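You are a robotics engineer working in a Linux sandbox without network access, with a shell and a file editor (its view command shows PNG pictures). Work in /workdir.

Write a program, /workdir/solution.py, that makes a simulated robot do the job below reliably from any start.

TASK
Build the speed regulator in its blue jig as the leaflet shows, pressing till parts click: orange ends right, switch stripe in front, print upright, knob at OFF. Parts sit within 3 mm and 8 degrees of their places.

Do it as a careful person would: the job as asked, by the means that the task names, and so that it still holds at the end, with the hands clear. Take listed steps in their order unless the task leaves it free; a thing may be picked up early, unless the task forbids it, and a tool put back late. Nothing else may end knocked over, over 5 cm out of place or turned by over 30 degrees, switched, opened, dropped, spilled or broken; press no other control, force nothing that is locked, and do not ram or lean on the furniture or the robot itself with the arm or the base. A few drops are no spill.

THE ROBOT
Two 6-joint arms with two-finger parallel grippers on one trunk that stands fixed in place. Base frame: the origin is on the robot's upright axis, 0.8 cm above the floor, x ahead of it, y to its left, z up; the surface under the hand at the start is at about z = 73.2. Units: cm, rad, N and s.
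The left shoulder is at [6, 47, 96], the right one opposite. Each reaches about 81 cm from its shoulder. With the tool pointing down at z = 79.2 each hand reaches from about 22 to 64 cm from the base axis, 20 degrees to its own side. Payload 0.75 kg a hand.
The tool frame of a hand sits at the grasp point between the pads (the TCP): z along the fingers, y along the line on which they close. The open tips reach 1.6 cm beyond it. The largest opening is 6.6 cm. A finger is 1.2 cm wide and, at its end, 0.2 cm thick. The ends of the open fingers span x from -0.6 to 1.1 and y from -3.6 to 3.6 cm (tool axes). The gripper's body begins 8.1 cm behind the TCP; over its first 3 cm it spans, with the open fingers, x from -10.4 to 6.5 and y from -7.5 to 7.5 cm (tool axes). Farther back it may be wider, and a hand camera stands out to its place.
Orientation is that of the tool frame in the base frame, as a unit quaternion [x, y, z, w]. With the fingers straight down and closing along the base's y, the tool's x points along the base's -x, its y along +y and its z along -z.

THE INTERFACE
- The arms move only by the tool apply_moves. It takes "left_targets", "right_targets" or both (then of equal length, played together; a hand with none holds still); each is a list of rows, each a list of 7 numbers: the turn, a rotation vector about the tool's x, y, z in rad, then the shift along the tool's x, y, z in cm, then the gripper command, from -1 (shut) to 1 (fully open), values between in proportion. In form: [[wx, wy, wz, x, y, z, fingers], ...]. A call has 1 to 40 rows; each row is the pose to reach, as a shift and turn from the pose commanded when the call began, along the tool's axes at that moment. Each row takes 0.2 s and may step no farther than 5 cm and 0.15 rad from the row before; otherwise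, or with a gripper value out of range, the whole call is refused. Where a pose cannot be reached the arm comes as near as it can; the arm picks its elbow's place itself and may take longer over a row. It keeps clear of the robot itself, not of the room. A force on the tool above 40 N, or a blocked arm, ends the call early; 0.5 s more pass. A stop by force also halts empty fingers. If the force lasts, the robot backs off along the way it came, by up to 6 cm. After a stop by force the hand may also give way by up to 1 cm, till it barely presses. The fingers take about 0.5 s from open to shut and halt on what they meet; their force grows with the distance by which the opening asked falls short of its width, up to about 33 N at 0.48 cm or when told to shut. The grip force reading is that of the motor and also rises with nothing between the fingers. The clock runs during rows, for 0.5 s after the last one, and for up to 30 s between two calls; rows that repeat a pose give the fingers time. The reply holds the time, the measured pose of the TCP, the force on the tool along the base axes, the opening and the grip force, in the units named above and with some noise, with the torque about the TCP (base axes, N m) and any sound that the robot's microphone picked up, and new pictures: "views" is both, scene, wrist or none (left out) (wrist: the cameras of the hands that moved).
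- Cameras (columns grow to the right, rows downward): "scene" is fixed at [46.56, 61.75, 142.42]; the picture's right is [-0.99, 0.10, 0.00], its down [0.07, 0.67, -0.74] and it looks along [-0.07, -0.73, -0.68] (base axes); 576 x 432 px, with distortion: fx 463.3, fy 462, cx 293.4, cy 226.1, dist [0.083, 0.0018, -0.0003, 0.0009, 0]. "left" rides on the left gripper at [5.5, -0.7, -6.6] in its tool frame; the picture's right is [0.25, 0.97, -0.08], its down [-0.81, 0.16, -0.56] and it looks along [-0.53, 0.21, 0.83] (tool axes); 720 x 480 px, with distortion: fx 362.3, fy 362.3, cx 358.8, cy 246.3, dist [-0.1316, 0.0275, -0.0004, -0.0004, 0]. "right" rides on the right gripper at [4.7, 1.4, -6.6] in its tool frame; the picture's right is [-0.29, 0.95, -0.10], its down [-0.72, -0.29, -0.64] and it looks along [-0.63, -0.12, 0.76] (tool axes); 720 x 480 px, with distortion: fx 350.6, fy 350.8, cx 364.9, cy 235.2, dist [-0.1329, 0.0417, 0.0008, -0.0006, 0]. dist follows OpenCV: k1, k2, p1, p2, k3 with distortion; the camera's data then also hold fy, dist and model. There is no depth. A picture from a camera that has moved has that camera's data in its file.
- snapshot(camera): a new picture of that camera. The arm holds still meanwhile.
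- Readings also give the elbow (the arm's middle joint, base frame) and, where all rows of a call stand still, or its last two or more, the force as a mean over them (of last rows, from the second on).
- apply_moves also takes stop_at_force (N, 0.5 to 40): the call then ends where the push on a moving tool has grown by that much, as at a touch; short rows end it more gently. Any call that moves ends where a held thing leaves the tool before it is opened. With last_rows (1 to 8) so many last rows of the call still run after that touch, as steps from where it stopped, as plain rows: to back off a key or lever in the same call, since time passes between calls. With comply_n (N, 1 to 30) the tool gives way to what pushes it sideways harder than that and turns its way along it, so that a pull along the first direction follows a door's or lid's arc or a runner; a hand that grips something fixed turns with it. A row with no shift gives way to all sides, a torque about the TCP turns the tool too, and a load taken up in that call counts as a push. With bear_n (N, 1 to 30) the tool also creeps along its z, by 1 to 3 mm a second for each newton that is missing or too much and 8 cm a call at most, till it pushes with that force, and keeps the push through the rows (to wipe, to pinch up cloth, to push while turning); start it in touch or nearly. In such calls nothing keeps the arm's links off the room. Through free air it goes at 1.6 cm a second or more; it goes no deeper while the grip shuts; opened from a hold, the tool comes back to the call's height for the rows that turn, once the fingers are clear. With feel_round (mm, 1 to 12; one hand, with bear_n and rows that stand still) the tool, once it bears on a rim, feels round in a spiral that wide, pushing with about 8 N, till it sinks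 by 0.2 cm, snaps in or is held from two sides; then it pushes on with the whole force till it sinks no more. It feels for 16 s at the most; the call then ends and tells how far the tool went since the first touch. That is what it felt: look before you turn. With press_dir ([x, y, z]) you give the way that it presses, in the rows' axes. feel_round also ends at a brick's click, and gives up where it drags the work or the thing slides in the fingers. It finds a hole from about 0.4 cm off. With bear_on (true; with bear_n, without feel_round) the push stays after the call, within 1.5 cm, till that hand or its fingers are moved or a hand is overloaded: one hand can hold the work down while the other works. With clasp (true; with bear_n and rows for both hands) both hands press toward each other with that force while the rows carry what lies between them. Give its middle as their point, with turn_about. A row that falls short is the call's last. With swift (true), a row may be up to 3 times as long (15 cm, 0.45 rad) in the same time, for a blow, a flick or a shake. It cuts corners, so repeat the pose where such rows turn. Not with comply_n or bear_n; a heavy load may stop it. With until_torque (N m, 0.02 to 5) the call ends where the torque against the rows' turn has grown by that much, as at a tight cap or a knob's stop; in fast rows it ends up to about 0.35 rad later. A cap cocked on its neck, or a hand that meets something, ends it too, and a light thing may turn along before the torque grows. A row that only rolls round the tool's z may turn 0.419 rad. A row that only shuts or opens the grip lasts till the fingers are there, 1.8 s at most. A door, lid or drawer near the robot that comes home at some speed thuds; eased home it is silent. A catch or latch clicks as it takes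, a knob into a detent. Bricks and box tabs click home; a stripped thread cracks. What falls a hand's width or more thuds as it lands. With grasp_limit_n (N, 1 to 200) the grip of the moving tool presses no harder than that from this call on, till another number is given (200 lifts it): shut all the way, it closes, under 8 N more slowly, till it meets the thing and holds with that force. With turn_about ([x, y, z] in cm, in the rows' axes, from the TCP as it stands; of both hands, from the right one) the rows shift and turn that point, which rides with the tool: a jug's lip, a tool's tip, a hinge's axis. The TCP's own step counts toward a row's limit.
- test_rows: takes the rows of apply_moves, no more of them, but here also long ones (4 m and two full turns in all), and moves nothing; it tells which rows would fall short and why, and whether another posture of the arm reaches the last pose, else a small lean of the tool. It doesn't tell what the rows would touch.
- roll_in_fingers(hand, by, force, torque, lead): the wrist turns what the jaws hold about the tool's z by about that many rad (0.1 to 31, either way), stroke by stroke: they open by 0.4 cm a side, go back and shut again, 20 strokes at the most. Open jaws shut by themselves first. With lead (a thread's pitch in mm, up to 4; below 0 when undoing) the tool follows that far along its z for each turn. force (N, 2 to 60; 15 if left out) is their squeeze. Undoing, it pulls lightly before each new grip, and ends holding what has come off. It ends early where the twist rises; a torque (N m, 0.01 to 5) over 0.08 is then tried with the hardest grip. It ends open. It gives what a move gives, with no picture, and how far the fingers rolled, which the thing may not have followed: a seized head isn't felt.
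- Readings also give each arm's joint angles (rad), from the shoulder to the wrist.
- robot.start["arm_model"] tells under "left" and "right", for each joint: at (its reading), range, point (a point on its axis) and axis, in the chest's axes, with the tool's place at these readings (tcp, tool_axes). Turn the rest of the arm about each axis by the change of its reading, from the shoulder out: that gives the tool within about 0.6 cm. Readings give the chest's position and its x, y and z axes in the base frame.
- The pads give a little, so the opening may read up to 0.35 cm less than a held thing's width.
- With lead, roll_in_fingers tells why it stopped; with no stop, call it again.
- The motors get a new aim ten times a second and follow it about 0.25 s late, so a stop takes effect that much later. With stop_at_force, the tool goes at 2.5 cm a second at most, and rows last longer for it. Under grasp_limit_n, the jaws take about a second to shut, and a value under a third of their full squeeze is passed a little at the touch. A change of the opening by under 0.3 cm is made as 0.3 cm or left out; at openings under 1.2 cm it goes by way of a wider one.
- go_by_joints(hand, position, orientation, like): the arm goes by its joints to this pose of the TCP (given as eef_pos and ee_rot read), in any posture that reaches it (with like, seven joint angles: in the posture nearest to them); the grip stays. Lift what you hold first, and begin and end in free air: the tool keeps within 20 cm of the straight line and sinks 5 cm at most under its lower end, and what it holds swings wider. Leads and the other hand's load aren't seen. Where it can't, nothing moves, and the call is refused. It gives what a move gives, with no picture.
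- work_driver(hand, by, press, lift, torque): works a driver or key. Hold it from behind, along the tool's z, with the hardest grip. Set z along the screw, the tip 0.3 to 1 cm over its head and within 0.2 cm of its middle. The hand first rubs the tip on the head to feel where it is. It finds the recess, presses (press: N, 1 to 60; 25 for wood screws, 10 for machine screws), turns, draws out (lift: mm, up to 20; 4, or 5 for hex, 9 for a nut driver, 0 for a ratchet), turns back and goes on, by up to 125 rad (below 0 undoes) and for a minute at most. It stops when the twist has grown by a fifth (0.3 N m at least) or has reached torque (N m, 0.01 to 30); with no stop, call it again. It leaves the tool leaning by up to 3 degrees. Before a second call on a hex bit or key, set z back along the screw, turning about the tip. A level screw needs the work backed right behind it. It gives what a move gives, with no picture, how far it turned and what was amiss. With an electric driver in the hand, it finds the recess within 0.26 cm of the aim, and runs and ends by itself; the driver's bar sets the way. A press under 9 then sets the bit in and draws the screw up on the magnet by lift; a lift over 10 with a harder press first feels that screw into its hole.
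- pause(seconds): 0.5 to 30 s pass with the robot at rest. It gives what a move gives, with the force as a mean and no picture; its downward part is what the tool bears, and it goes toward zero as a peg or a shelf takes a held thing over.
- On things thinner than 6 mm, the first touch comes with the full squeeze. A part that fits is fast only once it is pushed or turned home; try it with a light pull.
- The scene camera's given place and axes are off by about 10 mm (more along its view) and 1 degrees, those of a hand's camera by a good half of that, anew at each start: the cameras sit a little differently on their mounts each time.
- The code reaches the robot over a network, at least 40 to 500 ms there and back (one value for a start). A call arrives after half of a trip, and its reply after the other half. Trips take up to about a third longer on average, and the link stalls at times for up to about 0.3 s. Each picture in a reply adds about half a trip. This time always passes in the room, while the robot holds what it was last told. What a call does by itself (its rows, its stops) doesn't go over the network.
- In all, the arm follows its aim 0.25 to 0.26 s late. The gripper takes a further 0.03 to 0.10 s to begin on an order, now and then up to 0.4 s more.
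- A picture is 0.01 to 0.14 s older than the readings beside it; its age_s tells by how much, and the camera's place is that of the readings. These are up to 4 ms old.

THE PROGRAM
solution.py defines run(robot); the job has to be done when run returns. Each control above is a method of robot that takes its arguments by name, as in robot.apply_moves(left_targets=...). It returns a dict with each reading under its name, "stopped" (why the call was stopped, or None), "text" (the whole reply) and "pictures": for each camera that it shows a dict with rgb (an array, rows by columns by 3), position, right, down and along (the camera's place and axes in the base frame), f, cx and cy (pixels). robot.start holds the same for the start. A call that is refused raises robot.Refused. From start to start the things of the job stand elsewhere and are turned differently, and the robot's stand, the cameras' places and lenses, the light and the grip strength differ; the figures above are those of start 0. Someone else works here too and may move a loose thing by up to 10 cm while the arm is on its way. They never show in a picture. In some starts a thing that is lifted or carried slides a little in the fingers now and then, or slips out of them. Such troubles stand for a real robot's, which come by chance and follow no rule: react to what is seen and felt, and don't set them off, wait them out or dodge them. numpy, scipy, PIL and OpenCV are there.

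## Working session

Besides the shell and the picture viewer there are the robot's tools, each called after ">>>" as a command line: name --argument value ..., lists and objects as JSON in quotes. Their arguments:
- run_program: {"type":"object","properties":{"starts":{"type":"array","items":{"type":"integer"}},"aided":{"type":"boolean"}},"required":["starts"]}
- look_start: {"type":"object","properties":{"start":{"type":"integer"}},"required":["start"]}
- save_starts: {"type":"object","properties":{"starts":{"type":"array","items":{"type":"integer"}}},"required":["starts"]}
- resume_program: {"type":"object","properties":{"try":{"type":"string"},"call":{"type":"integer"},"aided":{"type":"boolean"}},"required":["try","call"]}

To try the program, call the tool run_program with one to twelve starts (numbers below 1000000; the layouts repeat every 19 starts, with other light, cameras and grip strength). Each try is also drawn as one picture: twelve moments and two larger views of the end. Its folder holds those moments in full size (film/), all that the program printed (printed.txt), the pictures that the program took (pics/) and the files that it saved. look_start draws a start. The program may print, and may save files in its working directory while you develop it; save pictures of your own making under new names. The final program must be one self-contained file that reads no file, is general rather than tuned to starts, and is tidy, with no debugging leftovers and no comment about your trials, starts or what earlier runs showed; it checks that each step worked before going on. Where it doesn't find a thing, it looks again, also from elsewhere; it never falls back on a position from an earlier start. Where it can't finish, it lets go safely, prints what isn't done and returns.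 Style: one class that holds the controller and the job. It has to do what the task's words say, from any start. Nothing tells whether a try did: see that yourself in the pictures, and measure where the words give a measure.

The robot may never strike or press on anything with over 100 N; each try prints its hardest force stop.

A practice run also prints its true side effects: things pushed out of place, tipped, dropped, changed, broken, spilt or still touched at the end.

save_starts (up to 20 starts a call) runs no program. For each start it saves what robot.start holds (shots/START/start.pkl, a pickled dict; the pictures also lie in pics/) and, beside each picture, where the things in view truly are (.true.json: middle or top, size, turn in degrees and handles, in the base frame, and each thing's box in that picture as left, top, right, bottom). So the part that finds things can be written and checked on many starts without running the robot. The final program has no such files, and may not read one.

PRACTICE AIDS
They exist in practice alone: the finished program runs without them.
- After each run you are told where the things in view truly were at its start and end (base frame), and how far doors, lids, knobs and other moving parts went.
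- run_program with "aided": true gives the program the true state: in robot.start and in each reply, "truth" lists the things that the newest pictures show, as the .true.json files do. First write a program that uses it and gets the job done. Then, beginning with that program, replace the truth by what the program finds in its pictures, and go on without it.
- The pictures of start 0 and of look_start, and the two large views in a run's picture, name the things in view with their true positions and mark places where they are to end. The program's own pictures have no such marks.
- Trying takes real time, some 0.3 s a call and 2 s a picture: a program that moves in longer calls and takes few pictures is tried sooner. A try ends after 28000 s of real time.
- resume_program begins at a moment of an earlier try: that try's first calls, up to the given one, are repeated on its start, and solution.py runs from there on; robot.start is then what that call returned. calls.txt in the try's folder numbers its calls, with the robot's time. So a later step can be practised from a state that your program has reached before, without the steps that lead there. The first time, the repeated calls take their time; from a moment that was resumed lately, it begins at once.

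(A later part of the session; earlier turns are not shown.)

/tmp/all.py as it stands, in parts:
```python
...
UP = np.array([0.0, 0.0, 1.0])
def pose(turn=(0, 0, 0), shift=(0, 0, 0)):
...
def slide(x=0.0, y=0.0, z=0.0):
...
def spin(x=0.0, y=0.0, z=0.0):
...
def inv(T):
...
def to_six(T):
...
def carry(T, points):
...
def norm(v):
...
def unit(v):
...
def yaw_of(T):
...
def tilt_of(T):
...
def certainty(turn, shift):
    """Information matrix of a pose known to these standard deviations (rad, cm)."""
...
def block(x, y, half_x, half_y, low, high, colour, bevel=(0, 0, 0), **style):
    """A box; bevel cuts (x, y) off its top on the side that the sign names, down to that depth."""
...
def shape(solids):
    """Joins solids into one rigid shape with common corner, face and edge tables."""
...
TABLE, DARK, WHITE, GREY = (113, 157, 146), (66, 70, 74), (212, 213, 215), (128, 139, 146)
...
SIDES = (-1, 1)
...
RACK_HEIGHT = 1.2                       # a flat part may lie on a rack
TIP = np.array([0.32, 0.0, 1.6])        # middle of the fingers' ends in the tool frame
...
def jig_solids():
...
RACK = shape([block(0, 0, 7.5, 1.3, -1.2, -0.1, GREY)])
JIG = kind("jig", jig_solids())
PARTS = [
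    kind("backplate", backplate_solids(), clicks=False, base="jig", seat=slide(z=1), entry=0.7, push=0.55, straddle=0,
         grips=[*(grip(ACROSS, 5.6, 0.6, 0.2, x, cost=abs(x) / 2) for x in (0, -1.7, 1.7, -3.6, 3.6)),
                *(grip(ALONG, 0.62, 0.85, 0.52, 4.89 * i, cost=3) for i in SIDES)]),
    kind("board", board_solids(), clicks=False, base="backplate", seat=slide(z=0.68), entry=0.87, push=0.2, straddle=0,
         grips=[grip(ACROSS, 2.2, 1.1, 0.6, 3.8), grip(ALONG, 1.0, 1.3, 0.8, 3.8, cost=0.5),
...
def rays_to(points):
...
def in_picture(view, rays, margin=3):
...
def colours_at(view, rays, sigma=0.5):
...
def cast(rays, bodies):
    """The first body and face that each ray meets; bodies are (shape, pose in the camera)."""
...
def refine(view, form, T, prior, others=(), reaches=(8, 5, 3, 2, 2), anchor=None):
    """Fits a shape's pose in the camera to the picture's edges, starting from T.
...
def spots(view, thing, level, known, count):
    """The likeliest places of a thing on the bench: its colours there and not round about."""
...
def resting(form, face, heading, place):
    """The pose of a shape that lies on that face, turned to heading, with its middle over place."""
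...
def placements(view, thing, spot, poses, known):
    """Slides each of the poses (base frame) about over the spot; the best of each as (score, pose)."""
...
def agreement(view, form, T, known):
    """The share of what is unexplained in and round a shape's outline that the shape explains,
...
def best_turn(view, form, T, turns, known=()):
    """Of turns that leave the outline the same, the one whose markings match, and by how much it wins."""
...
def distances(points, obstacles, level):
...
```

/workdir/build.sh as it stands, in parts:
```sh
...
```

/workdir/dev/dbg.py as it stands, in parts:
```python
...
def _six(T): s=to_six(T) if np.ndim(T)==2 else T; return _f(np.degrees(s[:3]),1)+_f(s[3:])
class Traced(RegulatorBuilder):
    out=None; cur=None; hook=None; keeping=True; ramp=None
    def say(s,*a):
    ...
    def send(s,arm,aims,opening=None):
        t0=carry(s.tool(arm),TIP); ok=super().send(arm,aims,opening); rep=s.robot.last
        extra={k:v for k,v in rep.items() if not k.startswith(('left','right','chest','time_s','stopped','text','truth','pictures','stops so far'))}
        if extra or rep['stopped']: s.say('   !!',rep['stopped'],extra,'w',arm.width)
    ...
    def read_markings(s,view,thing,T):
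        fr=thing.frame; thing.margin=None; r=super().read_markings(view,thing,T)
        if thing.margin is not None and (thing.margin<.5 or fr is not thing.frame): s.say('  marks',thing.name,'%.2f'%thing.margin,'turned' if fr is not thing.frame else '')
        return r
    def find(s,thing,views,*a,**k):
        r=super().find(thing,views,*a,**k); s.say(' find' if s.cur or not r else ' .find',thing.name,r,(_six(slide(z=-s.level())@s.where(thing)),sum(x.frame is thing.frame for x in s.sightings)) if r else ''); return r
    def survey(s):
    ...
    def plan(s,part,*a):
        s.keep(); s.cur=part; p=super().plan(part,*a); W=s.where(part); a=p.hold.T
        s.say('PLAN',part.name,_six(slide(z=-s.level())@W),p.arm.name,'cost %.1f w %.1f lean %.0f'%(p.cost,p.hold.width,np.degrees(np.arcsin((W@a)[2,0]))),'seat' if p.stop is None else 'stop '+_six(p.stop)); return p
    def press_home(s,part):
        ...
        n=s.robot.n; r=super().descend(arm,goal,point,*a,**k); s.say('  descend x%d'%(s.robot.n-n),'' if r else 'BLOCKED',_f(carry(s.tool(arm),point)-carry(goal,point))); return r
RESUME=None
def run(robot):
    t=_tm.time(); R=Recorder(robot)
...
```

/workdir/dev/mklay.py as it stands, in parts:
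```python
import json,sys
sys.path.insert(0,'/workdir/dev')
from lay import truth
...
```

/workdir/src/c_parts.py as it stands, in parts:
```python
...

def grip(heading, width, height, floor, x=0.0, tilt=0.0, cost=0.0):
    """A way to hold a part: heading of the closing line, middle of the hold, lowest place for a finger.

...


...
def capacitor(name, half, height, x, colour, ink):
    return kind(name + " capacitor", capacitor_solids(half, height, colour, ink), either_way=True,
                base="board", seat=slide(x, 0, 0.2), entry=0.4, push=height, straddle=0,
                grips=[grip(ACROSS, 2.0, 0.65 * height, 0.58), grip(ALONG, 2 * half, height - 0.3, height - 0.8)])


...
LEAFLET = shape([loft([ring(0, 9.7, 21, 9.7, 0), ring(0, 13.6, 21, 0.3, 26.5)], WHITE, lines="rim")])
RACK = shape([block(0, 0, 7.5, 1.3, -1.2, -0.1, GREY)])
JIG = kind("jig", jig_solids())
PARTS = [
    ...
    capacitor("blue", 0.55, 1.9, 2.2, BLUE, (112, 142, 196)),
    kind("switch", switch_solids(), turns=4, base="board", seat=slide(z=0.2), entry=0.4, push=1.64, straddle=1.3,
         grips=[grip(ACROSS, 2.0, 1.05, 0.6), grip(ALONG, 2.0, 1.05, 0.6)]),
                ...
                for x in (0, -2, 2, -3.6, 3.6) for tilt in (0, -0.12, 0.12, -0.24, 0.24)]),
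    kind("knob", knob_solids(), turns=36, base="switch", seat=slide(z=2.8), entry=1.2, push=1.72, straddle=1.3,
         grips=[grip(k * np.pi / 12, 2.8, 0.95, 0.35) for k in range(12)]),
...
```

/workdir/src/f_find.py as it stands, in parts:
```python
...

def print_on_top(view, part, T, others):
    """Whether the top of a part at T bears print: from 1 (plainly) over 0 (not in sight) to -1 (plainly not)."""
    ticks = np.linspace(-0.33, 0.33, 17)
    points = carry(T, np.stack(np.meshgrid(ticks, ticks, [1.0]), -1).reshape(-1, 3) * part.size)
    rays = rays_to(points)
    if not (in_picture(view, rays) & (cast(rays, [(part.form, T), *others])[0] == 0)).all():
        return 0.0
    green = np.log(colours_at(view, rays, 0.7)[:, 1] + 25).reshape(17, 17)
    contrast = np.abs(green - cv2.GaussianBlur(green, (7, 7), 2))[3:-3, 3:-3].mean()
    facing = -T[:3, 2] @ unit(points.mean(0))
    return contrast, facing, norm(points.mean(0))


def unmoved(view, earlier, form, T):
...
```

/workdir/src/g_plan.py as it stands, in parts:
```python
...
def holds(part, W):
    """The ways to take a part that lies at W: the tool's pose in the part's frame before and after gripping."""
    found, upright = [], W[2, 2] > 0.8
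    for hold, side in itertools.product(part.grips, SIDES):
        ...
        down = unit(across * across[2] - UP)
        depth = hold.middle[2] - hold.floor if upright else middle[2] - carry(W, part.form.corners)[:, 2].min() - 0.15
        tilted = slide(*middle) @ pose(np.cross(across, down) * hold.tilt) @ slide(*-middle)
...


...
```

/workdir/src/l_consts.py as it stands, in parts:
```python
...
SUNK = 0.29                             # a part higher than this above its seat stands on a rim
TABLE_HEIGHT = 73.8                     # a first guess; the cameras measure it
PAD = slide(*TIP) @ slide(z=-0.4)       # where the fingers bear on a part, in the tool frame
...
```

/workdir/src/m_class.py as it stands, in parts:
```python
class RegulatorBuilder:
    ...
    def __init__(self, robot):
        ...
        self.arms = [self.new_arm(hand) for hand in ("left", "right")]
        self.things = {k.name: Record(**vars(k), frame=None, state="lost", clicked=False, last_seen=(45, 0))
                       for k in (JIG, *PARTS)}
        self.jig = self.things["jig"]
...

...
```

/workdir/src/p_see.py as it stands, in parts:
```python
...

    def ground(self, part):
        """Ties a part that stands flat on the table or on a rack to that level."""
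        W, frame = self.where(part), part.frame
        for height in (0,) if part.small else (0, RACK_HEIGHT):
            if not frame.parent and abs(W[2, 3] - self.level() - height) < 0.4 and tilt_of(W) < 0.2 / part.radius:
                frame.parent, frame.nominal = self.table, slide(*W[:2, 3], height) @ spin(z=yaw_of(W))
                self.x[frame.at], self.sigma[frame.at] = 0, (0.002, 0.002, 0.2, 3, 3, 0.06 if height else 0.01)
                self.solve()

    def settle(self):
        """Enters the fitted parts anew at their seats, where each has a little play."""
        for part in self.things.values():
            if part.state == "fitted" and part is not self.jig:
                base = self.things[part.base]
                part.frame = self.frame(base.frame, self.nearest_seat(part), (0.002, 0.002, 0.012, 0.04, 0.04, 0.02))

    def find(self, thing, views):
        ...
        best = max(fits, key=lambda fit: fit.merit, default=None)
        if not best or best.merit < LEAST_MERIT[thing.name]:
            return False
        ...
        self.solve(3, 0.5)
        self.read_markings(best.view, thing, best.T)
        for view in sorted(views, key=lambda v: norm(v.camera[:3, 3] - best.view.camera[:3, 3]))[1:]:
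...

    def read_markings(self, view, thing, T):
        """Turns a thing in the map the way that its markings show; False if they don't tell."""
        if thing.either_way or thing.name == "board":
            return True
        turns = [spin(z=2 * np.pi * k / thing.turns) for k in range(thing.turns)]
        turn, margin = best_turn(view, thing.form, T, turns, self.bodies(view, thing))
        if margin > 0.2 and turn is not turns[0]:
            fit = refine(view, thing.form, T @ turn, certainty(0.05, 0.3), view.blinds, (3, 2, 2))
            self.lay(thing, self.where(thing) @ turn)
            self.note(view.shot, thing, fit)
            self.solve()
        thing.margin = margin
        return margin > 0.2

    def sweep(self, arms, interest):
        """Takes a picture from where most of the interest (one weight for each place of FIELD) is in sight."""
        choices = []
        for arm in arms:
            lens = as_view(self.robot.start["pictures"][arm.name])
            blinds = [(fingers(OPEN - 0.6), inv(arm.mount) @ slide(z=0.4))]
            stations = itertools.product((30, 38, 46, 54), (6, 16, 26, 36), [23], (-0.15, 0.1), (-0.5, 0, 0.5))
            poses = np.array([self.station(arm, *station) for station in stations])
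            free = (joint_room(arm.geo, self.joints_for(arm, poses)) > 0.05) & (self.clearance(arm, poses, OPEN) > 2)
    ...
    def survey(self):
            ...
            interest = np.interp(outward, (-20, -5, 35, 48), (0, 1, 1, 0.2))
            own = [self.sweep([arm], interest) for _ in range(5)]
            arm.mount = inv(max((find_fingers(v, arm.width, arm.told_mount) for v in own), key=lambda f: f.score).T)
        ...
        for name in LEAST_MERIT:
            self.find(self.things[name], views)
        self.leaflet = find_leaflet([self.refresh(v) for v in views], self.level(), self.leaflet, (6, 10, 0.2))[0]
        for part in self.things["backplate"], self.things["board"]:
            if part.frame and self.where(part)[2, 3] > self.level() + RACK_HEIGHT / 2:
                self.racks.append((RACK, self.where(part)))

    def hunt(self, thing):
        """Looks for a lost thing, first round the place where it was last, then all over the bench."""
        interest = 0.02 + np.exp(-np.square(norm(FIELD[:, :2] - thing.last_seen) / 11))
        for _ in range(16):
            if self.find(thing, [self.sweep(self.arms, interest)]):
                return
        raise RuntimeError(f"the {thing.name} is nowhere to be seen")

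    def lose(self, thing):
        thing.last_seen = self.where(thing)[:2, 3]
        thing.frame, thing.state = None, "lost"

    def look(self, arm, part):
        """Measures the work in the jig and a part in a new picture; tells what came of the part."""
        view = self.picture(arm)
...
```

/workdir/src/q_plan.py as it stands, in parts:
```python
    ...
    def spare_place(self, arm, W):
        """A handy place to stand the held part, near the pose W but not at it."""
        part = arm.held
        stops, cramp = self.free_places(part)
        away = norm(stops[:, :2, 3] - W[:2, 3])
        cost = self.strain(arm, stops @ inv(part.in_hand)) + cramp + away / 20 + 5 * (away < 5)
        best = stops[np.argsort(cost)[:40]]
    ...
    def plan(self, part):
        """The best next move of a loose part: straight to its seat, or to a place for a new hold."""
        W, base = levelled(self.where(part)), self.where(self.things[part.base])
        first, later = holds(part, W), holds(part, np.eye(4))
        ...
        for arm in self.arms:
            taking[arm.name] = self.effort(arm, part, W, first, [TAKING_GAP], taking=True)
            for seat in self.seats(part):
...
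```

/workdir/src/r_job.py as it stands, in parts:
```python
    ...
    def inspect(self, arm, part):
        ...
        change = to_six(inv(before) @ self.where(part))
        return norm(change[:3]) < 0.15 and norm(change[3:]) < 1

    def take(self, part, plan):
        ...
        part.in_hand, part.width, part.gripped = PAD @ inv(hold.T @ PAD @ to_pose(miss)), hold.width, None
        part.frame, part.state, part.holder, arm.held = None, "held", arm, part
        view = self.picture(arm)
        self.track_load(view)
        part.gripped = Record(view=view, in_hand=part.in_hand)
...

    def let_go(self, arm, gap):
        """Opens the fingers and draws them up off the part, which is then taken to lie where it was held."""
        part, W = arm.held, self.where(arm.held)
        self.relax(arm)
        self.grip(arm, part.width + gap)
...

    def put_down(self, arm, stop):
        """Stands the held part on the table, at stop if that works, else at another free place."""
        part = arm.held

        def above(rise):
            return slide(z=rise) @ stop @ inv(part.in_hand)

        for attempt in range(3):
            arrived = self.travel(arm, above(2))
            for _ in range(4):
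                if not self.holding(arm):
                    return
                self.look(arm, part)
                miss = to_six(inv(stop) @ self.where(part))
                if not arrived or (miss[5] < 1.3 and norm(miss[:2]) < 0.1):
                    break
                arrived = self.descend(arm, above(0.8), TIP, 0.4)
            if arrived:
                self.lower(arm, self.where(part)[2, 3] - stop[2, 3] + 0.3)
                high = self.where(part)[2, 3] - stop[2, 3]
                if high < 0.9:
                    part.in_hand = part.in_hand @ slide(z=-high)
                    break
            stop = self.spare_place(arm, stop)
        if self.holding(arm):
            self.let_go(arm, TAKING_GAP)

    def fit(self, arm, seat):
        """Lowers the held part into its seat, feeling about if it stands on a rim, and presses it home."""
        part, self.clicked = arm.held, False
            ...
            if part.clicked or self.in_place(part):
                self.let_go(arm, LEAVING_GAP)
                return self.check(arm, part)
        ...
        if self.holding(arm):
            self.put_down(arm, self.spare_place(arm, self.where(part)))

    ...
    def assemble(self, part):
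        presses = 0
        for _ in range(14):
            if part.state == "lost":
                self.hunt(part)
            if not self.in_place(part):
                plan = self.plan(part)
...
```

```bash
cd /workdir && export OMP_NUM_THREADS=1 OPENBLAS_NUM_THREADS=1; cp -r src /tmp/src_024; cat > /tmp/e.py <<'EOF'
import sys; sys.path.append('/workdir/dev')
from ed import *
redef('f_find','print_on_top','''
def print_on_top(view, part, T, others):
    """Whether the top of a part at T bears print: from 1 (plainly) over 0 (can't tell) to -1 (plainly not)."""
    ticks = np.linspace(-0.33, 0.33, 17)
    points = carry(T, np.stack(np.meshgrid(ticks, ticks, [1.0]), -1).reshape(-1, 3) * part.size)
    rays, middle = rays_to(points), points.mean(0)
    shown = in_picture(view, rays) & (cast(rays, [(part.form, T), *others])[0] == 0)
    if not shown.all() or norm(middle) > 19 or T[:3, 2] @ unit(middle) > -0.3:
        return 0.0
    green = np.log(colours_at(view, rays, 0.7)[:, 1] + 25).reshape(17, 17)
    contrast = np.abs(green - cv2.GaussianBlur(green, (7, 7), 2))[3:-3, 3:-3].mean()
    return np.clip(2 * np.log(contrast / 0.023 + 0.01), -1, 1)
''')
redef('f_find','search','''
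def perches(view, thing, spot, known):
    """Where a thing seen at a spot 1 cm over the table may rest: the spot as far over that, and whether askew."""
    ray = view.camera[:3, 3] - spot
    steps = spot + np.arange(7, -0.1, -0.2)[:, None] * ray / ray[2]
    met = steps[distances(steps, [(form, view.camera @ T) for form, T in known], -np.inf) < 0.25]
    racked = [(spot + RACK_HEIGHT * ray / ray[2], False)] if thing.racked else []
    return [(spot, False), *racked, *((point + ray / ray[2], True) for point in met[:1])]


def search(view, thing, level, known, faces):
    """Fits of a thing, lying on one of the faces, at its likeliest places in a picture."""
    eye, others, fits = inv(view.camera), [*view.blinds, *known], []
    slant, step = (0.4, np.pi / 8) if thing.small else (0.2, np.pi / 12)
    tilts = [spin(x * slant, y * slant) for x, y in ((0, 0), (1, 0), (-1, 0), (0, 1), (0, -1))]
    for spot in spots(view, thing, level, known, 3):
        found = []
        for (perch, askew), (face, span) in itertools.product(perches(view, thing, spot, known), faces):
            poses = [resting(thing.form, tilt @ face, heading, perch - UP)
                     for heading in np.arange(0, span - 0.01, step) for tilt in (tilts if askew else tilts[:1])]
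            placed = sorted(placements(view, thing, perch, poses, known), key=lambda f: -f[0])
            found += [(score, W, askew) for score, W in placed[:2 + askew]]
        for score, W, askew in found:
            if score > max(0.15, 0.75 * max(f[0] for f in found)):
                near = thing.radius * view.f[0] > 20 * norm(carry(eye, spot))
                fit = refine(view, thing.form, eye @ W, level_certainty(W, slant if askew else 0.05, 0.4, 2, 0.7),
                             others, (5, 3, 2, 2) if not near else (8, 5, 3, 2) if thing.small else (14, 8, 8, 5, 3, 2))
                fit.agreement, fit.shown = agreement(view, thing.form, fit.T, known)
                fit.view, fit.W = view, view.camera @ fit.T
                fit.merit = fit.score * max(fit.agreement, 0) * min(2 * fit.shown, 1) * (0.9 if askew else 1)
                fits.append(fit)
    return fits
''')
redef('c_parts','kind','''
def kind(name, solids, turns=2, sides=(), rolls=(), either_way=False, clicks=True, **fitting):
    """A kind of thing; turns tells in how many headings its outline is the same.

    It may topple onto sides, each with its span of headings. After rolls (quarter turns about its x)
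    it looks much the same but for the print on its top.
    A part goes on the thing named base, with its foot at seat. Coming from above it meets the guides
    when it is entry above that. Fingertips, parted by straddle, press it home at the height push."""
    form = shape(solids)
    size = np.ptp(solids[0].corners, axis=0)
    small = size.max() < 4
    return Record(name=name, form=form, turns=turns, either_way=either_way, clicks=clicks, size=size, small=small,
                  height=form.corners[:, 2].max(), radius=norm(form.corners[:, :2]).max(), racked=not clicks,
                  faces=[(np.eye(4), 2 * np.pi / (turns if small else 1)), *sides],
                  rolls=[slide(z=size[2] / 2) @ spin(x=k * np.pi / 2) @ slide(z=size[2 - k % 2] / 2 - size[2])
                         for k in rolls], **fitting)
''')
sub('c_parts','either_way=True,\n','''either_way=True,
                sides=[(spin(y=np.pi / 2), np.pi), (spin(x=np.pi / 2), np.pi)], rolls=(0, 2, 1, 3),
''','''turns=4, base="board"''','''turns=4, sides=[(spin(y=np.pi / 2), 2 * np.pi), (spin(y=1.85), 2 * np.pi)],
         base="board"''','''turns=36, base="switch"''','''turns=36, sides=[(spin(y=np.pi / 2), np.pi)], rolls=(0, 2),
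         base="switch"''','''RACK = shape([block(0, 0, 7.5, 1.3, -1.2, -0.1, GREY)])
''','','''def grip(heading''','''def rack(length):
    """The rack for a flat part of this length, with room for either lying a little off the other."""
    posts = [block(i * (length / 2 + 1.1), 0, 1, 2, 0, RACK_HEIGHT - 0.05, GREY) for i in SIDES]
    return shape([block(0, 0, length / 2, 1.3, 0, 0.4, GREY), *posts])


def grip(heading''')
redef('g_plan','levelled','''
def levelled(W, limit=0.06):
    """W with one of its axes set upright, if that takes a turn of less than limit."""
    axis = W[:3, np.abs(W[2, :3]).argmax()]
    turn = np.cross(axis * np.sign(axis[2]), UP)
    angle = np.arcsin(norm(turn))
    return slide(*W[:3, 3]) @ pose(unit(turn) * angle * (angle < limit)) @ slide(*-W[:3, 3]) @ W


def lowest(part, W):
    return carry(W, part.form.corners)[:, 2].min()
''')
sub('g_plan','carry(W, part.form.corners)[:, 2].min() - 0.15','lowest(part, W) - 0.15')
redef('p_see','ground','''
    def ground(self, part):
        """Ties a part that lies flat on the table or on a rack to that level."""
        W, frame = levelled(self.where(part), 0.2 / part.radius), part.frame
        upward, foot = np.abs(W[2, :3]) > 1 - 1e-6, lowest(part, W) - self.level()
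        on_jig = self.jig.frame and norm(W[:2, 3] - self.where(self.jig)[:2, 3]) < self.jig.radius
        for height in (0, RACK_HEIGHT) if part.racked and not on_jig else (0,):
            if not frame.parent and upward.any() and abs(foot - height) < 0.4:
                frame.parent, frame.nominal = self.table, slide(z=height - foot - self.level()) @ W
                self.x[frame.at] = 0
                self.sigma[frame.at] = *np.where(upward, 0.2, 0.002), *np.where(upward, 0.06 if height else 0.01, 3)
                self.solve()
''')
redef('p_see','find','''
    def find(self, thing, views, faces=None):
        """Looks for a thing all over these views and enters it in the map."""
        fits = [fit for view in views for fit in
                search(self.refresh(view), thing, self.level(), self.bodies(view, thing), faces or thing.faces)]
        best = thing.fit = max(fits, key=lambda fit: fit.merit, default=None)
        if not best or best.merit < LEAST_MERIT[thing.name]:
            return False
        self.lay(thing, best.W)
        self.note(best.view.shot, thing, best)
        self.solve(3, 0.5)
        thing.prints, thing.sure = [], False
        self.read_markings(best.view, thing, best.T)
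        for view in sorted(views, key=lambda v: norm(v.camera[:3, 3] - best.view.camera[:3, 3]))[1:]:
            self.track(view, thing)
        self.solve()
        self.ground(thing)
        return True
''')
redef('p_see','read_markings','''
    def read_markings(self, view, thing, T):
        """Turns a thing, seen at T, in the map the way that its markings show; False if they don't tell."""
        known, turn, plain = self.bodies(view, thing), np.eye(4), True
        if thing.rolls:
            tops = [(view.camera @ T @ roll)[:3, 2] for roll in thing.rolls]
            thing.prints += [(top, print_on_top(view, thing, T @ roll, [*view.blinds, *known]))
                             for top, roll in zip(tops, thing.rolls)]
            scores = np.array([sum(seen for face, seen in thing.prints if face @ top > 0.8) for top in tops])
            best = np.argmax(scores - 0.15 * np.arange(len(tops)))
            turn, plain = thing.rolls[best], scores[best] > 0.5
        if not thing.either_way and thing.name != "board" and (view.camera @ T @ turn)[2, 2] > 0.7:
            turns = [spin(z=2 * np.pi * k / thing.turns) for k in range(thing.turns)]
            about, margin = best_turn(view, thing.form, T @ turn, turns, known)
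            turn, plain = (turn @ about, plain) if margin > 0.2 else (turn, False)
        if not np.allclose(turn, np.eye(4)):
            fit = refine(view, thing.form, T @ turn, certainty(0.05, 0.3), [*view.blinds, *known], (5, 3, 2, 2))
            self.lay(thing, self.where(thing) @ turn)
            self.note(view.shot, thing, fit)
            self.solve()
        return plain
''')
sub('p_see','''            self.find(self.things[name], views)
''','''            thing = self.things[name]
            thing.sure = self.find(thing, views, thing.faces[:1])
''','''        for part in self.things["backplate"], self.things["board"]:
            if part.frame and self.where(part)[2, 3] > self.level() + RACK_HEIGHT / 2:
                self.racks.append((RACK, self.where(part)))
''','''        for part in self.things.values():
            if part.racked and part.frame and self.where(part)[2, 3] > self.level() + RACK_HEIGHT / 2:
                W = self.where(part)
                self.racks.append((rack(part.size[0]), slide(*W[:2, 3], self.level()) @ spin(z=yaw_of(W))))
''','''    def lose(self, thing):''','''    def examine(self, part):
        """Looks at a part from close by and from several sides, till it is plain how it lies."""
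        views = []
        while not part.sure and part.frame:
            W = self.where(part)
            middle, choices = carry(W, part.size * UP / 2), []
            for arm in self.arms:
                eye = arm.mount[:3, 3]
                poses = np.array([slide(*middle) @ spin(z=heading) @ spin(y=np.pi + lean)
                                  @ slide(*-TIP - unit(TIP - eye) * (beyond + part.radius))
                                  for heading in np.arange(0, 6.2, 0.35) for lean in np.arange(-0.4, 0.5, 0.2)
                                  for beyond in (3.5, 6)])
                sights = unit((poses @ arm.mount)[:, :3, 3] - middle)
                cost = 0.02 * self.strain(arm, poses) - np.minimum(sights @ W[:3, 2], 0.8) + 0.15 * arm.parked
                cost += sum(np.exp(20 * (sights @ unit(view.camera[:3, 3] - middle) - 1)) for view in views)
                cost += 2 * np.maximum(1.5 - self.clearance(arm, poses, OPEN), 0)
                choices.append((cost.min(), arm, poses[cost.argmin()]))
            cost, arm, T = min(choices, key=lambda choice: choice[0])
            if cost == np.inf:
                return
            self.travel(arm, T, OPEN)
            view, found = self.look(arm, part)
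            frame, tracked = part.frame, part.fit.score * part.fit.agreement if found else 0
            if not self.find(part, [view], least=tracked + 0.05) and not found:
                return self.lose(part)
            plain = self.read_markings(view, part, self.seen_from(view.shot, part.frame)[0])
            for earlier in views if part.frame is not frame else ():
                self.track(earlier, part)
            self.solve()
            self.ground(part)
            views.append(view)
            part.sure = len(views) > 3 or (plain and (len(views) > 1 or bool(part.frame.parent)))

    def lose(self, thing):''','faces=None):\n        """Looks for a thing all over these views and enters it in the map."""','faces=None, least=0.0):\n        """Looks for a thing all over these views and enters it in the map, if it has the least merit."""',
'best.merit < LEAST_MERIT[thing.name]','best.merit < max(least, LEAST_MERIT[thing.name])')
sub('m_class','''frame=None, state="lost", clicked=False, last_seen=(45, 0))
                       for k in (JIG, *PARTS)}''','''frame=None, state="lost", clicked=False, sure=False,
                                      last_seen=(45, 0)) for k in (JIG, *PARTS)}''')
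EOF
python3 /tmp/e.py; cat dev/pt.py
```

```text
from eng2 import *
from laytab import LAY
NAMES={'regulator backplate':'backplate','circuit board':'board','rotary switch':'switch','regulator cover':'cover','regulator knob':'knob'}
def world(k):
    R=Record(start=pickle.load(open('/workdir/shots/%d/start.pkl'%k,'rb')))
    b=RegulatorBuilder(R); L=LAY[k]; z=L['jig'][2]-.5
    b.x[5]=z-TABLE_HEIGHT
    for n,v in L.items():
        if 'leaf' in n:
            a=np.radians(v[3]); b.leaflet=np.array([v[0]+9.7*np.sin(a),v[1]-9.7*np.cos(a),a]); continue
        t=b.things[NAMES.get(n,n)]
        zz=v[2]-t.height/2; zz=z if zz<z+.25 else z+1.2
        b.lay(t,slide(v[0],v[1],zz)@spin(z=np.radians(v[3])))
        if zz>z+.5: b.racks.append((RACK,b.where(t)))
    return b
if __name__=='__main__':
  for k in map(int,sys.argv[1:] or range(19)):
    b=world(k); out=[]; t0=time.time()
    for kd in PARTS:
        part=b.things[kd.name]; s=kd.name[:3]+':'
        for i in range(4):
            try: p=b.plan(part)
            except RuntimeError: s+='FAIL'; break
            W=b.where(part); tip=carry(p.hold.T,TIP)
            s+='%s%d'%(p.arm.name[0].upper(),round(np.degrees(np.arccos(-p.hold.T[2,2]))))+('(w%.1f,x%.0f%s)'%(p.hold.width,tip[0],'' if np.allclose(p.hold.T,p.hold.before) else ',t') if p.hold.cost or p.hold.width<2 else '')
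            if p.stop is None: break
            b.lay(part,p.stop); s+='>'
        b.lay(part,b.where(b.things[part.base])@part.seat); out.append(s)
    print(k,' '.join(out),'%.0fs'%(time.time()-t0),flush=True)
```

```bash
cd /workdir && export OMP_NUM_THREADS=1 OPENBLAS_NUM_THREADS=1; cat > /tmp/e.py <<'EOF'
import sys; sys.path.append('/workdir/dev')
from ed import *
redef('p_see','examine','''
    def vantage(self, point, facing, distance, views):
        """Brings a hand's camera to about that distance from a point, on the facing side, apart from earlier views."""
        choices = []
        for arm in self.arms:
            eye = arm.mount[:3, 3]
            poses = np.array([slide(*point) @ spin(z=heading) @ spin(y=np.pi + lean)
                              @ slide(*-eye - unit(TIP - eye) * (distance + more))
                              for heading in np.arange(0, 6.2, 0.35) for lean in np.arange(-0.6, 0.5, 0.2)
                              for more in (0, 3)])
            sights = unit((poses @ arm.mount)[:, :3, 3] - point)
            cost = 0.02 * self.strain(arm, poses) - np.minimum(sights @ facing, 0.8) + 0.15 * arm.parked
            cost += sum(np.exp(10 * (sights @ unit(view.camera[:3, 3] - point) - 1)) for view in views)
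            cost += 2 * np.maximum(1.5 - self.clearance(arm, poses, OPEN), 0) + np.resize([0, 0.05], len(poses))
            choices.append((cost.min(), arm, poses[cost.argmin()]))
        cost, arm, T = min(choices, key=lambda choice: choice[0])
        if cost == np.inf:
            return self.sweep(self.arms, np.exp(-norm(FIELD[:, :2] - point[:2]) / 3))
        self.travel(arm, T, OPEN)
        return arm

    def examine(self, part):
        """Looks at a part from close by and from several sides, till it is plain how it lies."""
        views = []
        while not part.sure:
            W, frame = self.where(part), part.frame
            view, found = self.look(self.vantage(carry(W, part.size * UP / 2), W[:3, 2], 12 + part.radius, views), part)
            least = part.fit.score * part.fit.agreement + 0.05 if found else 0
            if not self.find(part, [view], least=least) and not found:
                return self.lose(part)
            plain = self.read_markings(view, part, self.seen_from(view.shot, part.frame)[0])
            for earlier in views if part.frame is not frame else ():
                self.track(earlier, part)
            self.solve()
            self.ground(part)
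            views.append(view)
            part.sure = len(views) > 3 or (plain and (len(views) > 1 or bool(part.frame.parent)))
''')
redef('p_see','hunt','''
    def hunt(self, thing):
        """Looks for a lost thing, first round the place where it was last, then all over the bench."""
        interest, views = 0.02 + np.exp(-np.square(norm(FIELD[:, :2] - thing.last_seen) / 11)), []
        for attempt in range(18):
            if attempt in (0, 2, 4, 8):
                arm = self.vantage(np.append(thing.last_seen, self.level() + 2), UP, 18, views)
            else:
                arm = self.sweep(self.arms, interest)
            views.append(self.look(arm, thing)[0])
            if self.find(thing, views[-1:]):
                return
        raise RuntimeError(f"the {thing.name} is nowhere to be seen")
''')
sub('p_see','''        self.travel(arm, T, OPEN)
        return self.picture(arm)''','''        self.travel(arm, T, OPEN)
        return arm''','"""Takes a picture from where most','"""Brings one of the arms to where most','own = [self.sweep([arm], interest) for','own = [self.picture(self.sweep([arm], interest)) for',
'thing.prints, thing.sure = [], False','thing.sure = False','thing.frame, thing.state = None, "lost"','thing.frame, thing.state, thing.prints = None, "lost", []',
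'''thing.faces[:1])
''','''thing.faces[:1])
            if thing.small and not thing.sure:
                self.find(thing, views)
''')
sub('c_parts','JIG = kind("jig", jig_solids())','JIG = kind("jig", jig_solids(), base=None)')
sub('m_class','sure=False,','sure=False, prints=[],')
sub('q_plan','''        stops, cramp = self.free_places(part)
        away''','''        stops, cramp = self.free_places(part)
        stops = stops @ resting(part.form, W, 0, np.zeros(3))
        away''','"""A handy place to stand the held part, near the pose W but not at it."""','"""A handy place to put the held part down as it lies at W, near there but not there."""')
redef('q_plan','plan','''
    def righting(self, stops):
        """The strain of taking a part that lies on its side at these poses from the end that is to be on top."""
        heading = np.arctan2(-stops[:, 1, 2], -stops[:, 0, 2])
        poses = stops.copy()
        poses[:, :3, :3] = Rotation.from_rotvec(heading[:, None] * UP).as_matrix() @ spin(y=np.pi - 0.72)[:3, :3]
        return np.min([self.strain(arm, poses @ slide(*-TIP)) for arm in self.arms], 0)

    def plan(self, part):
        """The best next move of a loose part: straight to its seat, or to a place for a new hold.

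        A toppled part is stood on its foot, nearly upright so that it tips the rest of the way, or else
        laid where a hand can do that."""
        W, base = levelled(self.where(part)), self.where(self.things[part.base])
        first, later = holds(part, W), holds(part, np.eye(4))
        stops, cramp = self.free_places(part)
        onward, plans, taking, upright = np.full(len(stops), 30.0), [], {}, W[2, 2] > 0.8
        for arm in self.arms:
            taking[arm.name] = self.effort(arm, part, W, first, [part.gap], taking=True)
            for seat in self.seats(part):
                cost = 0.6 * taking[arm.name] + self.effort(arm, part, base @ seat, first, (0, LEAVING_GAP), PRESS_REACH)
                if upright:
                    plans.append(Record(cost=cost.min(), arm=arm, hold=first[cost.argmin()], seat=seat, stop=None))
                fitting = self.effort(arm, part, base @ seat, later, (0, LEAVING_GAP), PRESS_REACH)
                for k in np.argsort(fitting)[:6]:
                    onward = np.minimum(onward, fitting[k] + 0.6 * self.strain(arm, stops @ later[k].T))
        for arm in self.arms:
            handy = np.argsort(taking[arm.name])[:min(np.isfinite(taking[arm.name]).sum(), 60)]
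            for k, angle in itertools.product(handy, (0,) if upright else (0, -1.4, 1.4)):
                face = resting(part.form, levelled(W, 1) @ pose(first[k].T[:3, 1] * angle), 0, np.zeros(3))
                ends = stops @ spin(z=-yaw_of(face) * (face[2, 2] > 0.9)) @ face
                cost = 0.6 * (taking[arm.name][k] + self.strain(arm, ends @ first[k].T)) + cramp + 1.5
                if face[2, 2] > -0.5 and cost.min() < np.inf:
                    cost += onward if face[2, 2] > 0.9 else 40 + self.righting(ends)
                    plans += [Record(cost=cost[i], arm=arm, hold=first[k], seat=None, stop=ends[i])
                              for i in np.argsort(cost)[:30:6]]
        for plan in sorted(plans, key=lambda plan: plan.cost):
            if plan.cost < np.inf and (plan.stop is None
                                       or self.effort(plan.arm, part, plan.stop, [plan.hold], [TAKING_GAP]) < np.inf):
                return plan
        raise RuntimeError(f"no hand can get at the {part.name}")
''')
sub('q_plan','[part.gap], taking','[TAKING_GAP], taking')
redef('r_job','put_down','''
    def put_down(self, arm, stop):
        """Sets the held part on the table, at stop if that works, else at another free place."""
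        part = arm.held

        def above(rise):
            return slide(z=rise) @ stop @ inv(part.in_hand)

        def height():
            return lowest(part, self.where(part)) - self.level()

        for attempt in range(3):
            arrived = self.travel(arm, above(2))
            for _ in range(4):
                if not self.holding(arm):
                    return
                self.look(arm, part)
                if not arrived or (height() < 1.3 and norm(to_six(inv(stop) @ self.where(part))[:3]) < 0.1):
                    break
                arrived = self.descend(arm, above(0.8), TIP, 0.4)
            if arrived:
                self.lower(arm, height() + 0.3)
                if height() < 0.9:
                    break
            stop = self.spare_place(arm, stop)
        if self.holding(arm):
            W = levelled(self.where(part), 0.4)
            self.let_go(arm, TAKING_GAP, slide(z=self.level() - lowest(part, W)) @ W)
''')
sub('r_job','''    def let_go(self, arm, gap):
        """Opens the fingers and draws them up off the part, which is then taken to lie where it was held."""
        part, W = arm.held, self.where(arm.held)
''','''    def let_go(self, arm, gap, W):
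        """Opens the fingers and draws them up off the part, which is then taken to lie at W."""
        part = arm.held
''','self.let_go(arm, LEAVING_GAP)','self.let_go(arm, LEAVING_GAP, self.where(part))',
'self.spare_place(arm, self.where(part))','self.spare_place(arm, levelled(self.where(part), 1))',
'''        part.frame, part.state, part.holder, arm.held''','''        part.sure, part.prints = tilt_of(self.where(part)) < 0.3, []
        part.frame, part.state, part.holder, arm.held''',
'''            arm.held = None
        return bool''','''            arm.held = None
            self.rise(arm, 3)
        return bool''',
'''        return norm(change[:3]) < 0.15 and norm(change[3:]) < 1''','''        part.sure = norm(change[:2]) < 0.15
        return norm(change[:3]) < 0.15 and norm(change[3:]) < 1''',
'''        for _ in range(14):
            if part.state == "lost":
                self.hunt(part)
            if not self.in_place(part):''','''        for _ in range(30):
            if part.state == "lost":
                self.hunt(part)
            elif not part.sure:
                self.examine(part)
            elif not self.in_place(part):''')
sub('dev/dbg','''        t0=carry(s.tool(arm),TIP); ok=super().send(arm,aims,opening); rep=s.robot.last
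''','''        p=arm.held; who=_sys._getframe(1).f_code.co_name
        if DROPS and p and who=='follow' and p.name not in s.dropped and len(s.dropped)<DROPS[1]:
            if s.rng is None: s.rng=np.random.default_rng(int(1e4*abs(np.sum(s.robot.start['pictures']['left']['position']))))
            hit=np.flatnonzero(s.rng.random(len(aims))<DROPS[0].get(p.name[:2],0))
            if len(hit):
                s.dropped=s.dropped+(p.name,); r=min(hit[0],34); aims=list(aims[:r+3]); aims+=aims[-1:]*(r+6-len(aims))
                R=s.robot; call=R.__getattr__('apply_moves')
                def loose(**kw):
                    for row in list(kw.values())[0][r:r+3]: row[6]=min(2*(p.width+.8)/OPEN-1,1)
                    return call(**kw)
                R.apply_moves=loose; super().send(arm,aims,opening); del R.apply_moves
                s.say('   !! TESTDROP row',r,s.rel(arm),'w',arm.width); return False
        t0=carry(s.tool(arm),TIP); ok=super().send(arm,aims,opening); rep=s.robot.last
''','out=None; cur=None;','out=None; cur=None; rng=None; dropped=();','RESUME=None','RESUME=None\nDROPS=None',
'''        fr=thing.frame; thing.margin=None; r=super().read_markings(view,thing,T)
        if thing.margin is not None and (thing.margin<.5 or fr is not thing.frame): s.say('  marks',thing.name,'%.2f'%thing.margin,'turned' if fr is not thing.frame else '')
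''','''        fr=thing.frame; r=super().read_markings(view,thing,T)
        if s.cur and (not r or fr is not thing.frame): s.say('  marks',r,_f([x[1] for x in thing.prints[-len(thing.rolls):]],1),'turned' if fr is not thing.frame else '')
''',"thing.name,r,(_six(slide(z=-s.level())@s.where(thing)),sum(x.frame is thing.frame for x in s.sightings)) if r else ''); return r",
"""thing.name[:6],r,'%.2f'%s.merit,s.lies(thing) if r else ''); return r
    def lies(s,t):
        W=s.where(t); return 'at'+_f(carry(W,(0,0,t.height/2))-s.level()*UP)+' up'+_f(W[2,:3])+' z'+_f(W[:2,2])+' yaw %.0f'%np.degrees(yaw_of(W))
    def examine(s,part):
        s.keep(); s.cur=part; super().examine(part); s.say(' EXAMINED',s.lies(part) if part.frame else 'lost',s.true(part))
    def hunt(s,part):
        s.keep(); s.cur=part; super().hunt(part)
    def true(s,t):
        for n,v in s.robot.truth.items():
            if t.name in n: return 'TRUE'+_f(np.array(v['centre'])-(0,0,s.level()),1)+' yaw %s tilt %s'%(v.get('yaw'),v.get('tilt'))
        return ''""","r=super().find(thing,views,*a,**k); s.say(","del MERITS[:]; r=super().find(thing,views,*a,**k); s.merit=max(MERITS,default=0); s.say(",
"class Traced(","""MERITS=[]; _search=search
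def search(*a):
    r=_search(*a); MERITS.extend(f.merit for f in r); return r
class Traced(""","_six(slide(z=-s.level())@W),p.arm.name","s.lies(part),p.arm.name","'stop '+_six(p.stop))","'stop '+_f(p.stop[:2,3],0)+' up'+_f(p.stop[2,:3]))")
sub('dev/pt','b.racks.append((RACK,b.where(t)))','b.racks.append((rack(t.size[0]),slide(z=-1.2)@b.where(t)))')
EOF
python3 /tmp/e.py; echo "DROPS=(dict(ye=.008,re=.008,bl=.008,sw=.008,kn=.01,co=.005,bo=.003,ba=.003),4)" > dev/drops.py; ./build.sh rec dbg drops
cat > dev/pt2.py <<'EOF'
"""planner on toppled parts"""
from pt import *
rng=np.random.default_rng(int(sys.argv[1]))
for k in rng.permutation(19)[:int(sys.argv[2])]:
    b=world(k); t0=time.time(); out=[]
    for kd in PARTS:
        part=b.things[kd.name]
        if kd.small:
            st=b.free_places(part)[0]; face=[f for f,_ in kd.faces[1:]]+[spin(x=np.pi)]*bool(kd.rolls); i=rng.integers(len(face)) if rng.random()<.5 else 0
            W=resting(kd.form,face[i],rng.random()*6.28,st[rng.integers(len(st))][:3,3]+(rng.random()*2,0,0)); b.lay(part,W); s='%s%d(%.0f,%.0f):'%(kd.name[:2],i,*W[:2,3])
            for i in range(6):
                try: p=b.plan(part)
                except RuntimeError: s+='FAIL'; break
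                s+='%s%d'%(p.arm.name[0].upper(),round(np.degrees(np.arcsin((b.where(part)@p.hold.T)[2,0]))))
                if p.stop is None: break
                s+='/%d%s '%(round(np.degrees(np.arcsin((p.stop@p.hold.T)[2,0]))),'^' if p.stop[2,2]>.9 else '_')
                S=levelled(p.stop,.4); b.lay(part,slide(z=b.level()-lowest(part,S))@S)
            out.append(s)
        b.lay(part,b.where(b.things[part.base])@part.seat)
    print(k,' | '.join(out),'%.0fs'%(time.time()-t0),flush=True)
EOF
cd dev; (python3 pt.py 0 4 6 12 13 14 16 18 > /tmp/a.txt &  python3 pt2.py 1 8; wait; cat /tmp/a.txt)
```

```text
1928 solution.py
1 ye2(54,-12):FAIL | re0(29,-21):R40/-40^ L0 | bl2(45,25):L36/-44_ R-40/40^ L-4 | sw0(54,-18):R4/4_ R40/-40^ L0 | kn0(36,23):L4/4_ R-40/40^ L0 16s
10 ye0(30,28):L-40/40^ L0 | re2(38,-0):L-40/40_ L-40/40^ L0 | bl0(31,26):L40/-40^ L12 | sw0(43,-7):R40/-40^ L8 | kn0(42,-13):R4/4_ L-40/40^ L4 16s
18 ye0(49,17):L-40/40^ L12 | re1(30,13):L4/4_ L4/4_ L-40/40^ L16 | bl0(44,-30):R40/-40^ L28 | sw0(35,-4):R40/-40^ L20 | kn0(36,-17):R4/4_ L-40/40^ L12 14s
16 ye0(29,-8):L40/-40^ R20 | re1(55,-26):R-40/40^ R16 | bl0(29,-17):R-40/40^ R-4 | sw0(44,14):L40/-40^ R8 | kn0(49,-23):R4/4_ R-40/40^ R-8 12s
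7 ye0(37,9):L36/-44^ R8 | re1(36,23):L40/-40^ R8 | bl1(32,-31):R-36/44^ R0 | sw0(33,3):L36/-44^ R0 | kn0(39,-9):R4/4_ L-40/40^ R0 14s
11 ye0(46,-3):L-40/40^ L12 | re2(52,22):L36/-44_ R-40/40^ L12 | bl0(33,-6):L-40/40^ L28 | sw0(45,-3):R40/-40^ L20 | kn0(42,26):L4/4_ R-40/40^ L12 15s
12 ye1(28,-7):R-40/40^ R32 | re0(53,29):L40/-40^ R28 | bl0(42,-12):R-40/40^ R-12 | sw0(56,5):L20/20_ R-40/40^ R20 | kn1(41,28):FAIL 11s
17 ye0(31,13):R-40/40^ L4 | re0(56,-12):R-40/40^ L0 | bl0(46,-31):R40/-40^ L4 | sw0(51,-11):R-4/-4_ R40/-40^ L0 | kn0(54,-28):R28/-52^ L0 11s
0 bac:L8>L32(w5.6,x-1) boa:R28 yel:L20 red:R0>L24 blu:R36 swi:R4>L36 cov:L36 kno:R24 6s
4 bac:L20(w5.6,x-2) boa:L24(w2.4,x0) yel:R0>L12 red:R28(w0.9,x-0)>L16 blu:L32 swi:R4>L24 cov:R4>L24 kno:L24 8s
6 bac:L20 boa:L32 yel:R4>L8 red:R4(w0.9,x-0)>L12 blu:L28 swi:R4>L16 cov:R4>L16 kno:R24 10s
12 bac:L16(w0.6,x5)>R20 boa:R16 yel:R32 red:R28 blu:R12 swi:R20 cov:L4>R20 kno:R12 7s
13 bac:L28 boa:R20 yel:L16 red:R4>L20 blu:R28 swi:R32 cov:L28 kno:R24 6s
14 bac:L32(w0.6,x-5)>R8 boa:L4>R0 yel:R16 red:R12 blu:R4(w1.1,x0)>R0 swi:R8 cov:R8 kno:R8 7s
16 bac:R12 boa:L24(w1.0,x4)>R0 yel:R20 red:R16 blu:R4 swi:R8 cov:R28 kno:R8 6s
18 bac:L4>L24 boa:R20>L36 yel:L12 red:L32 blu:R4(w1.1,x-0)>L28 swi:R4>L20 cov:L20 kno:R4>L12 8s
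```

```bash
cd /workdir && export OMP_NUM_THREADS=1 OPENBLAS_NUM_THREADS=1; cat > /tmp/e.py <<'EOF'
import sys; sys.path.append('/workdir/dev')
from ed import *
redef('q_plan','righting','')
redef('q_plan','plan','''
    def fitting(self, arm, part, seat, options):
        """The effort of pressing a part into a seat with each of these holds."""
        return self.effort(arm, part, self.where(self.things[part.base]) @ seat, options, (0, LEAVING_GAP), PRESS_REACH)

    def onward(self, part, stops):
        """The effort still to come for a part that stands at each of the stops, and for one lying on its side there."""
        options, standing, lying = holds(part, np.eye(4)), np.full(len(stops), 30.0), np.full(len(stops), 70.0)
        slanted = stops @ slide(z=0.5) @ spin(y=np.pi - RIGHTING / 2) @ slide(*-TIP)
        for arm in self.arms:
            for seat in self.seats(part):
                cost = self.fitting(arm, part, seat, options)
                for k in np.argsort(cost)[:6]:
                    standing = np.minimum(standing, cost[k] + 0.6 * self.strain(arm, stops @ options[k].T))
            if not upright(self.where(part)):
                cramped = self.clearance(arm, slanted, part.size[1] + TAKING_GAP, part) < 0.05
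                lying = np.minimum(lying, 40 + self.strain(arm, slanted) + 20 * cramped)
        return standing, lying

    def plan(self, part):
        """The best next move of a loose part: straight to its seat, or to a stop on the table for a new hold.

        A toppled part is set on its foot, nearly upright so that it tips the rest of the way, or else
        laid where a hand can do that."""
        W = levelled(self.where(part))
        options, plans = holds(part, W), []
        stops, cramp = self.free_places(part)
        standing, lying = self.onward(part, stops)
        for arm in self.arms:
            taking = 0.6 * self.effort(arm, part, W, options, [TAKING_GAP], taking=True)
            for seat in self.seats(part) if upright(W) else ():
                cost = taking + self.fitting(arm, part, seat, options)
                plans.append(Record(cost=cost.min(), arm=arm, hold=options[cost.argmin()], seat=seat, stop=None))
            handy = np.argsort(taking)[:np.isfinite(taking).sum()]
            for k, turn in itertools.product(*((handy[:60], [0]) if upright(W) else (handy, (0, -RIGHTING, RIGHTING)))):
                face = as_laid(part, levelled(W, 1) @ pose(options[k].T[:3, 1] * turn))
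                cost = (taking[k] + 0.6 * self.strain(arm, stops @ face @ options[k].T) + cramp + 1.5
                        + (standing if upright(face) else lying * (1 - min(round(face[2, 2]), 0))))
                plans += [Record(cost=cost[i], arm=arm, hold=options[k], seat=None, stop=stops[i] @ face)
                          for i in np.argsort(cost)[:30:6]]
        for plan in sorted(plans, key=lambda plan: plan.cost):
            if plan.cost < np.inf and (plan.stop is None
                                       or self.effort(plan.arm, part, plan.stop, [plan.hold], [TAKING_GAP]) < np.inf):
                return plan
        raise RuntimeError(f"no hand can get at the {part.name}")
''')
sub('q_plan','stops @ resting(part.form, W, 0, np.zeros(3))','stops @ as_laid(part, W)')
sub('g_plan','''def lowest(''','''def upright(W):
    return W[2, 2] > 0.8


def as_laid(part, W):
    """The part as it lies at W, set down at the origin with its x, or if toppled its foot, toward +x."""
    heading = yaw_of(W) if upright(W) else np.arctan2(-W[1, 2], -W[0, 2])
    return resting(part.form, W, -heading, np.zeros(3))


def lowest(''','found, upright = [], W[2, 2] > 0.8','found = []','if upright else middle','if upright(W) else middle')
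sub('l_consts','TABLE_HEIGHT =','RIGHTING = 1.4                          # the hand can turn a part by this much from table to table\nTABLE_HEIGHT =')
EOF
python3 /tmp/e.py; ./build.sh rec dbg drops; cd dev; (python3 pt2.py 2 4 > /tmp/a.txt &  python3 pt2.py 1 4; wait; cat /tmp/a.txt)
```

```text
1943 solution.py
1 ye2(54,-12):R0/0_ R-40/40_ L-40/40^ L4 | re0(29,-21):R40/-40^ L0 | bl2(45,25):L-40/40_ R-36/44^ L-4 | sw0(54,-18):R4/4_ L-40/40^ L4 | kn0(36,23):L-40/40^ L0 20s
10 ye0(30,28):L-40/40^ L0 | re2(38,-0):R40/-40_ L-40/40^ L0 | bl0(31,26):L40/-40^ L12 | sw0(43,-7):R40/-40^ L8 | kn0(42,-13):R4/4_ L-40/40^ L4 16s
18 ye0(49,17):L-40/40^ L12 | re1(30,13):L4/4_ L-40/40^ L16 | bl0(44,-30):R40/-40^ L28 | sw0(35,-4):R40/-40^ L20 | kn0(36,-17):R4/4_ L-40/40^ L12 16s
16 ye0(29,-8):L40/-40^ R20 | re1(55,-26):R-40/40^ R16 | bl0(29,-17):R-40/40^ R-4 | sw0(44,14):L40/-40^ R8 | kn0(49,-23):R4/4_ R-40/40^ R-8 14s
6 ye1(44,-3):R0/0_ R40/-40^ L8 | re0(44,-7):R4/4_ R40/-40^ L12 | bl0(32,12):L4/4_ R-40/40^ L24 | sw0(58,-27):R40/-40^ L16 | kn0(46,-29):R40/-40^ L12 16s
17 ye0(42,-5):R40/-40^ L4 | re0(47,-8):R-40/40^ L0 | bl0(32,13):L32/-48^ L4 | sw0(39,-14):R40/-40^ L0 | kn0(49,-31):R40/-40^ L0 11s
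7 ye1(41,-17):R-40/40^ R8 | re0(46,3):L-4/-4_ L40/-40^ R8 | bl0(32,-29):R4/4_ L-40/40^ R0 | sw1(39,17):L12/-4_ L40/-40^ R0 | kn0(50,20):L4/4_ L40/-40^ R0 22s
10 ye2(42,-20):R40/-40_ L-40/40^ L0 | re0(42,-7):R40/-40^ L0 | bl0(40,20):L-40/40^ L12 | sw0(54,-30):R4/4_ L-40/40^ L8 | kn0(53,-19):R-40/40^ L-4 15s
```

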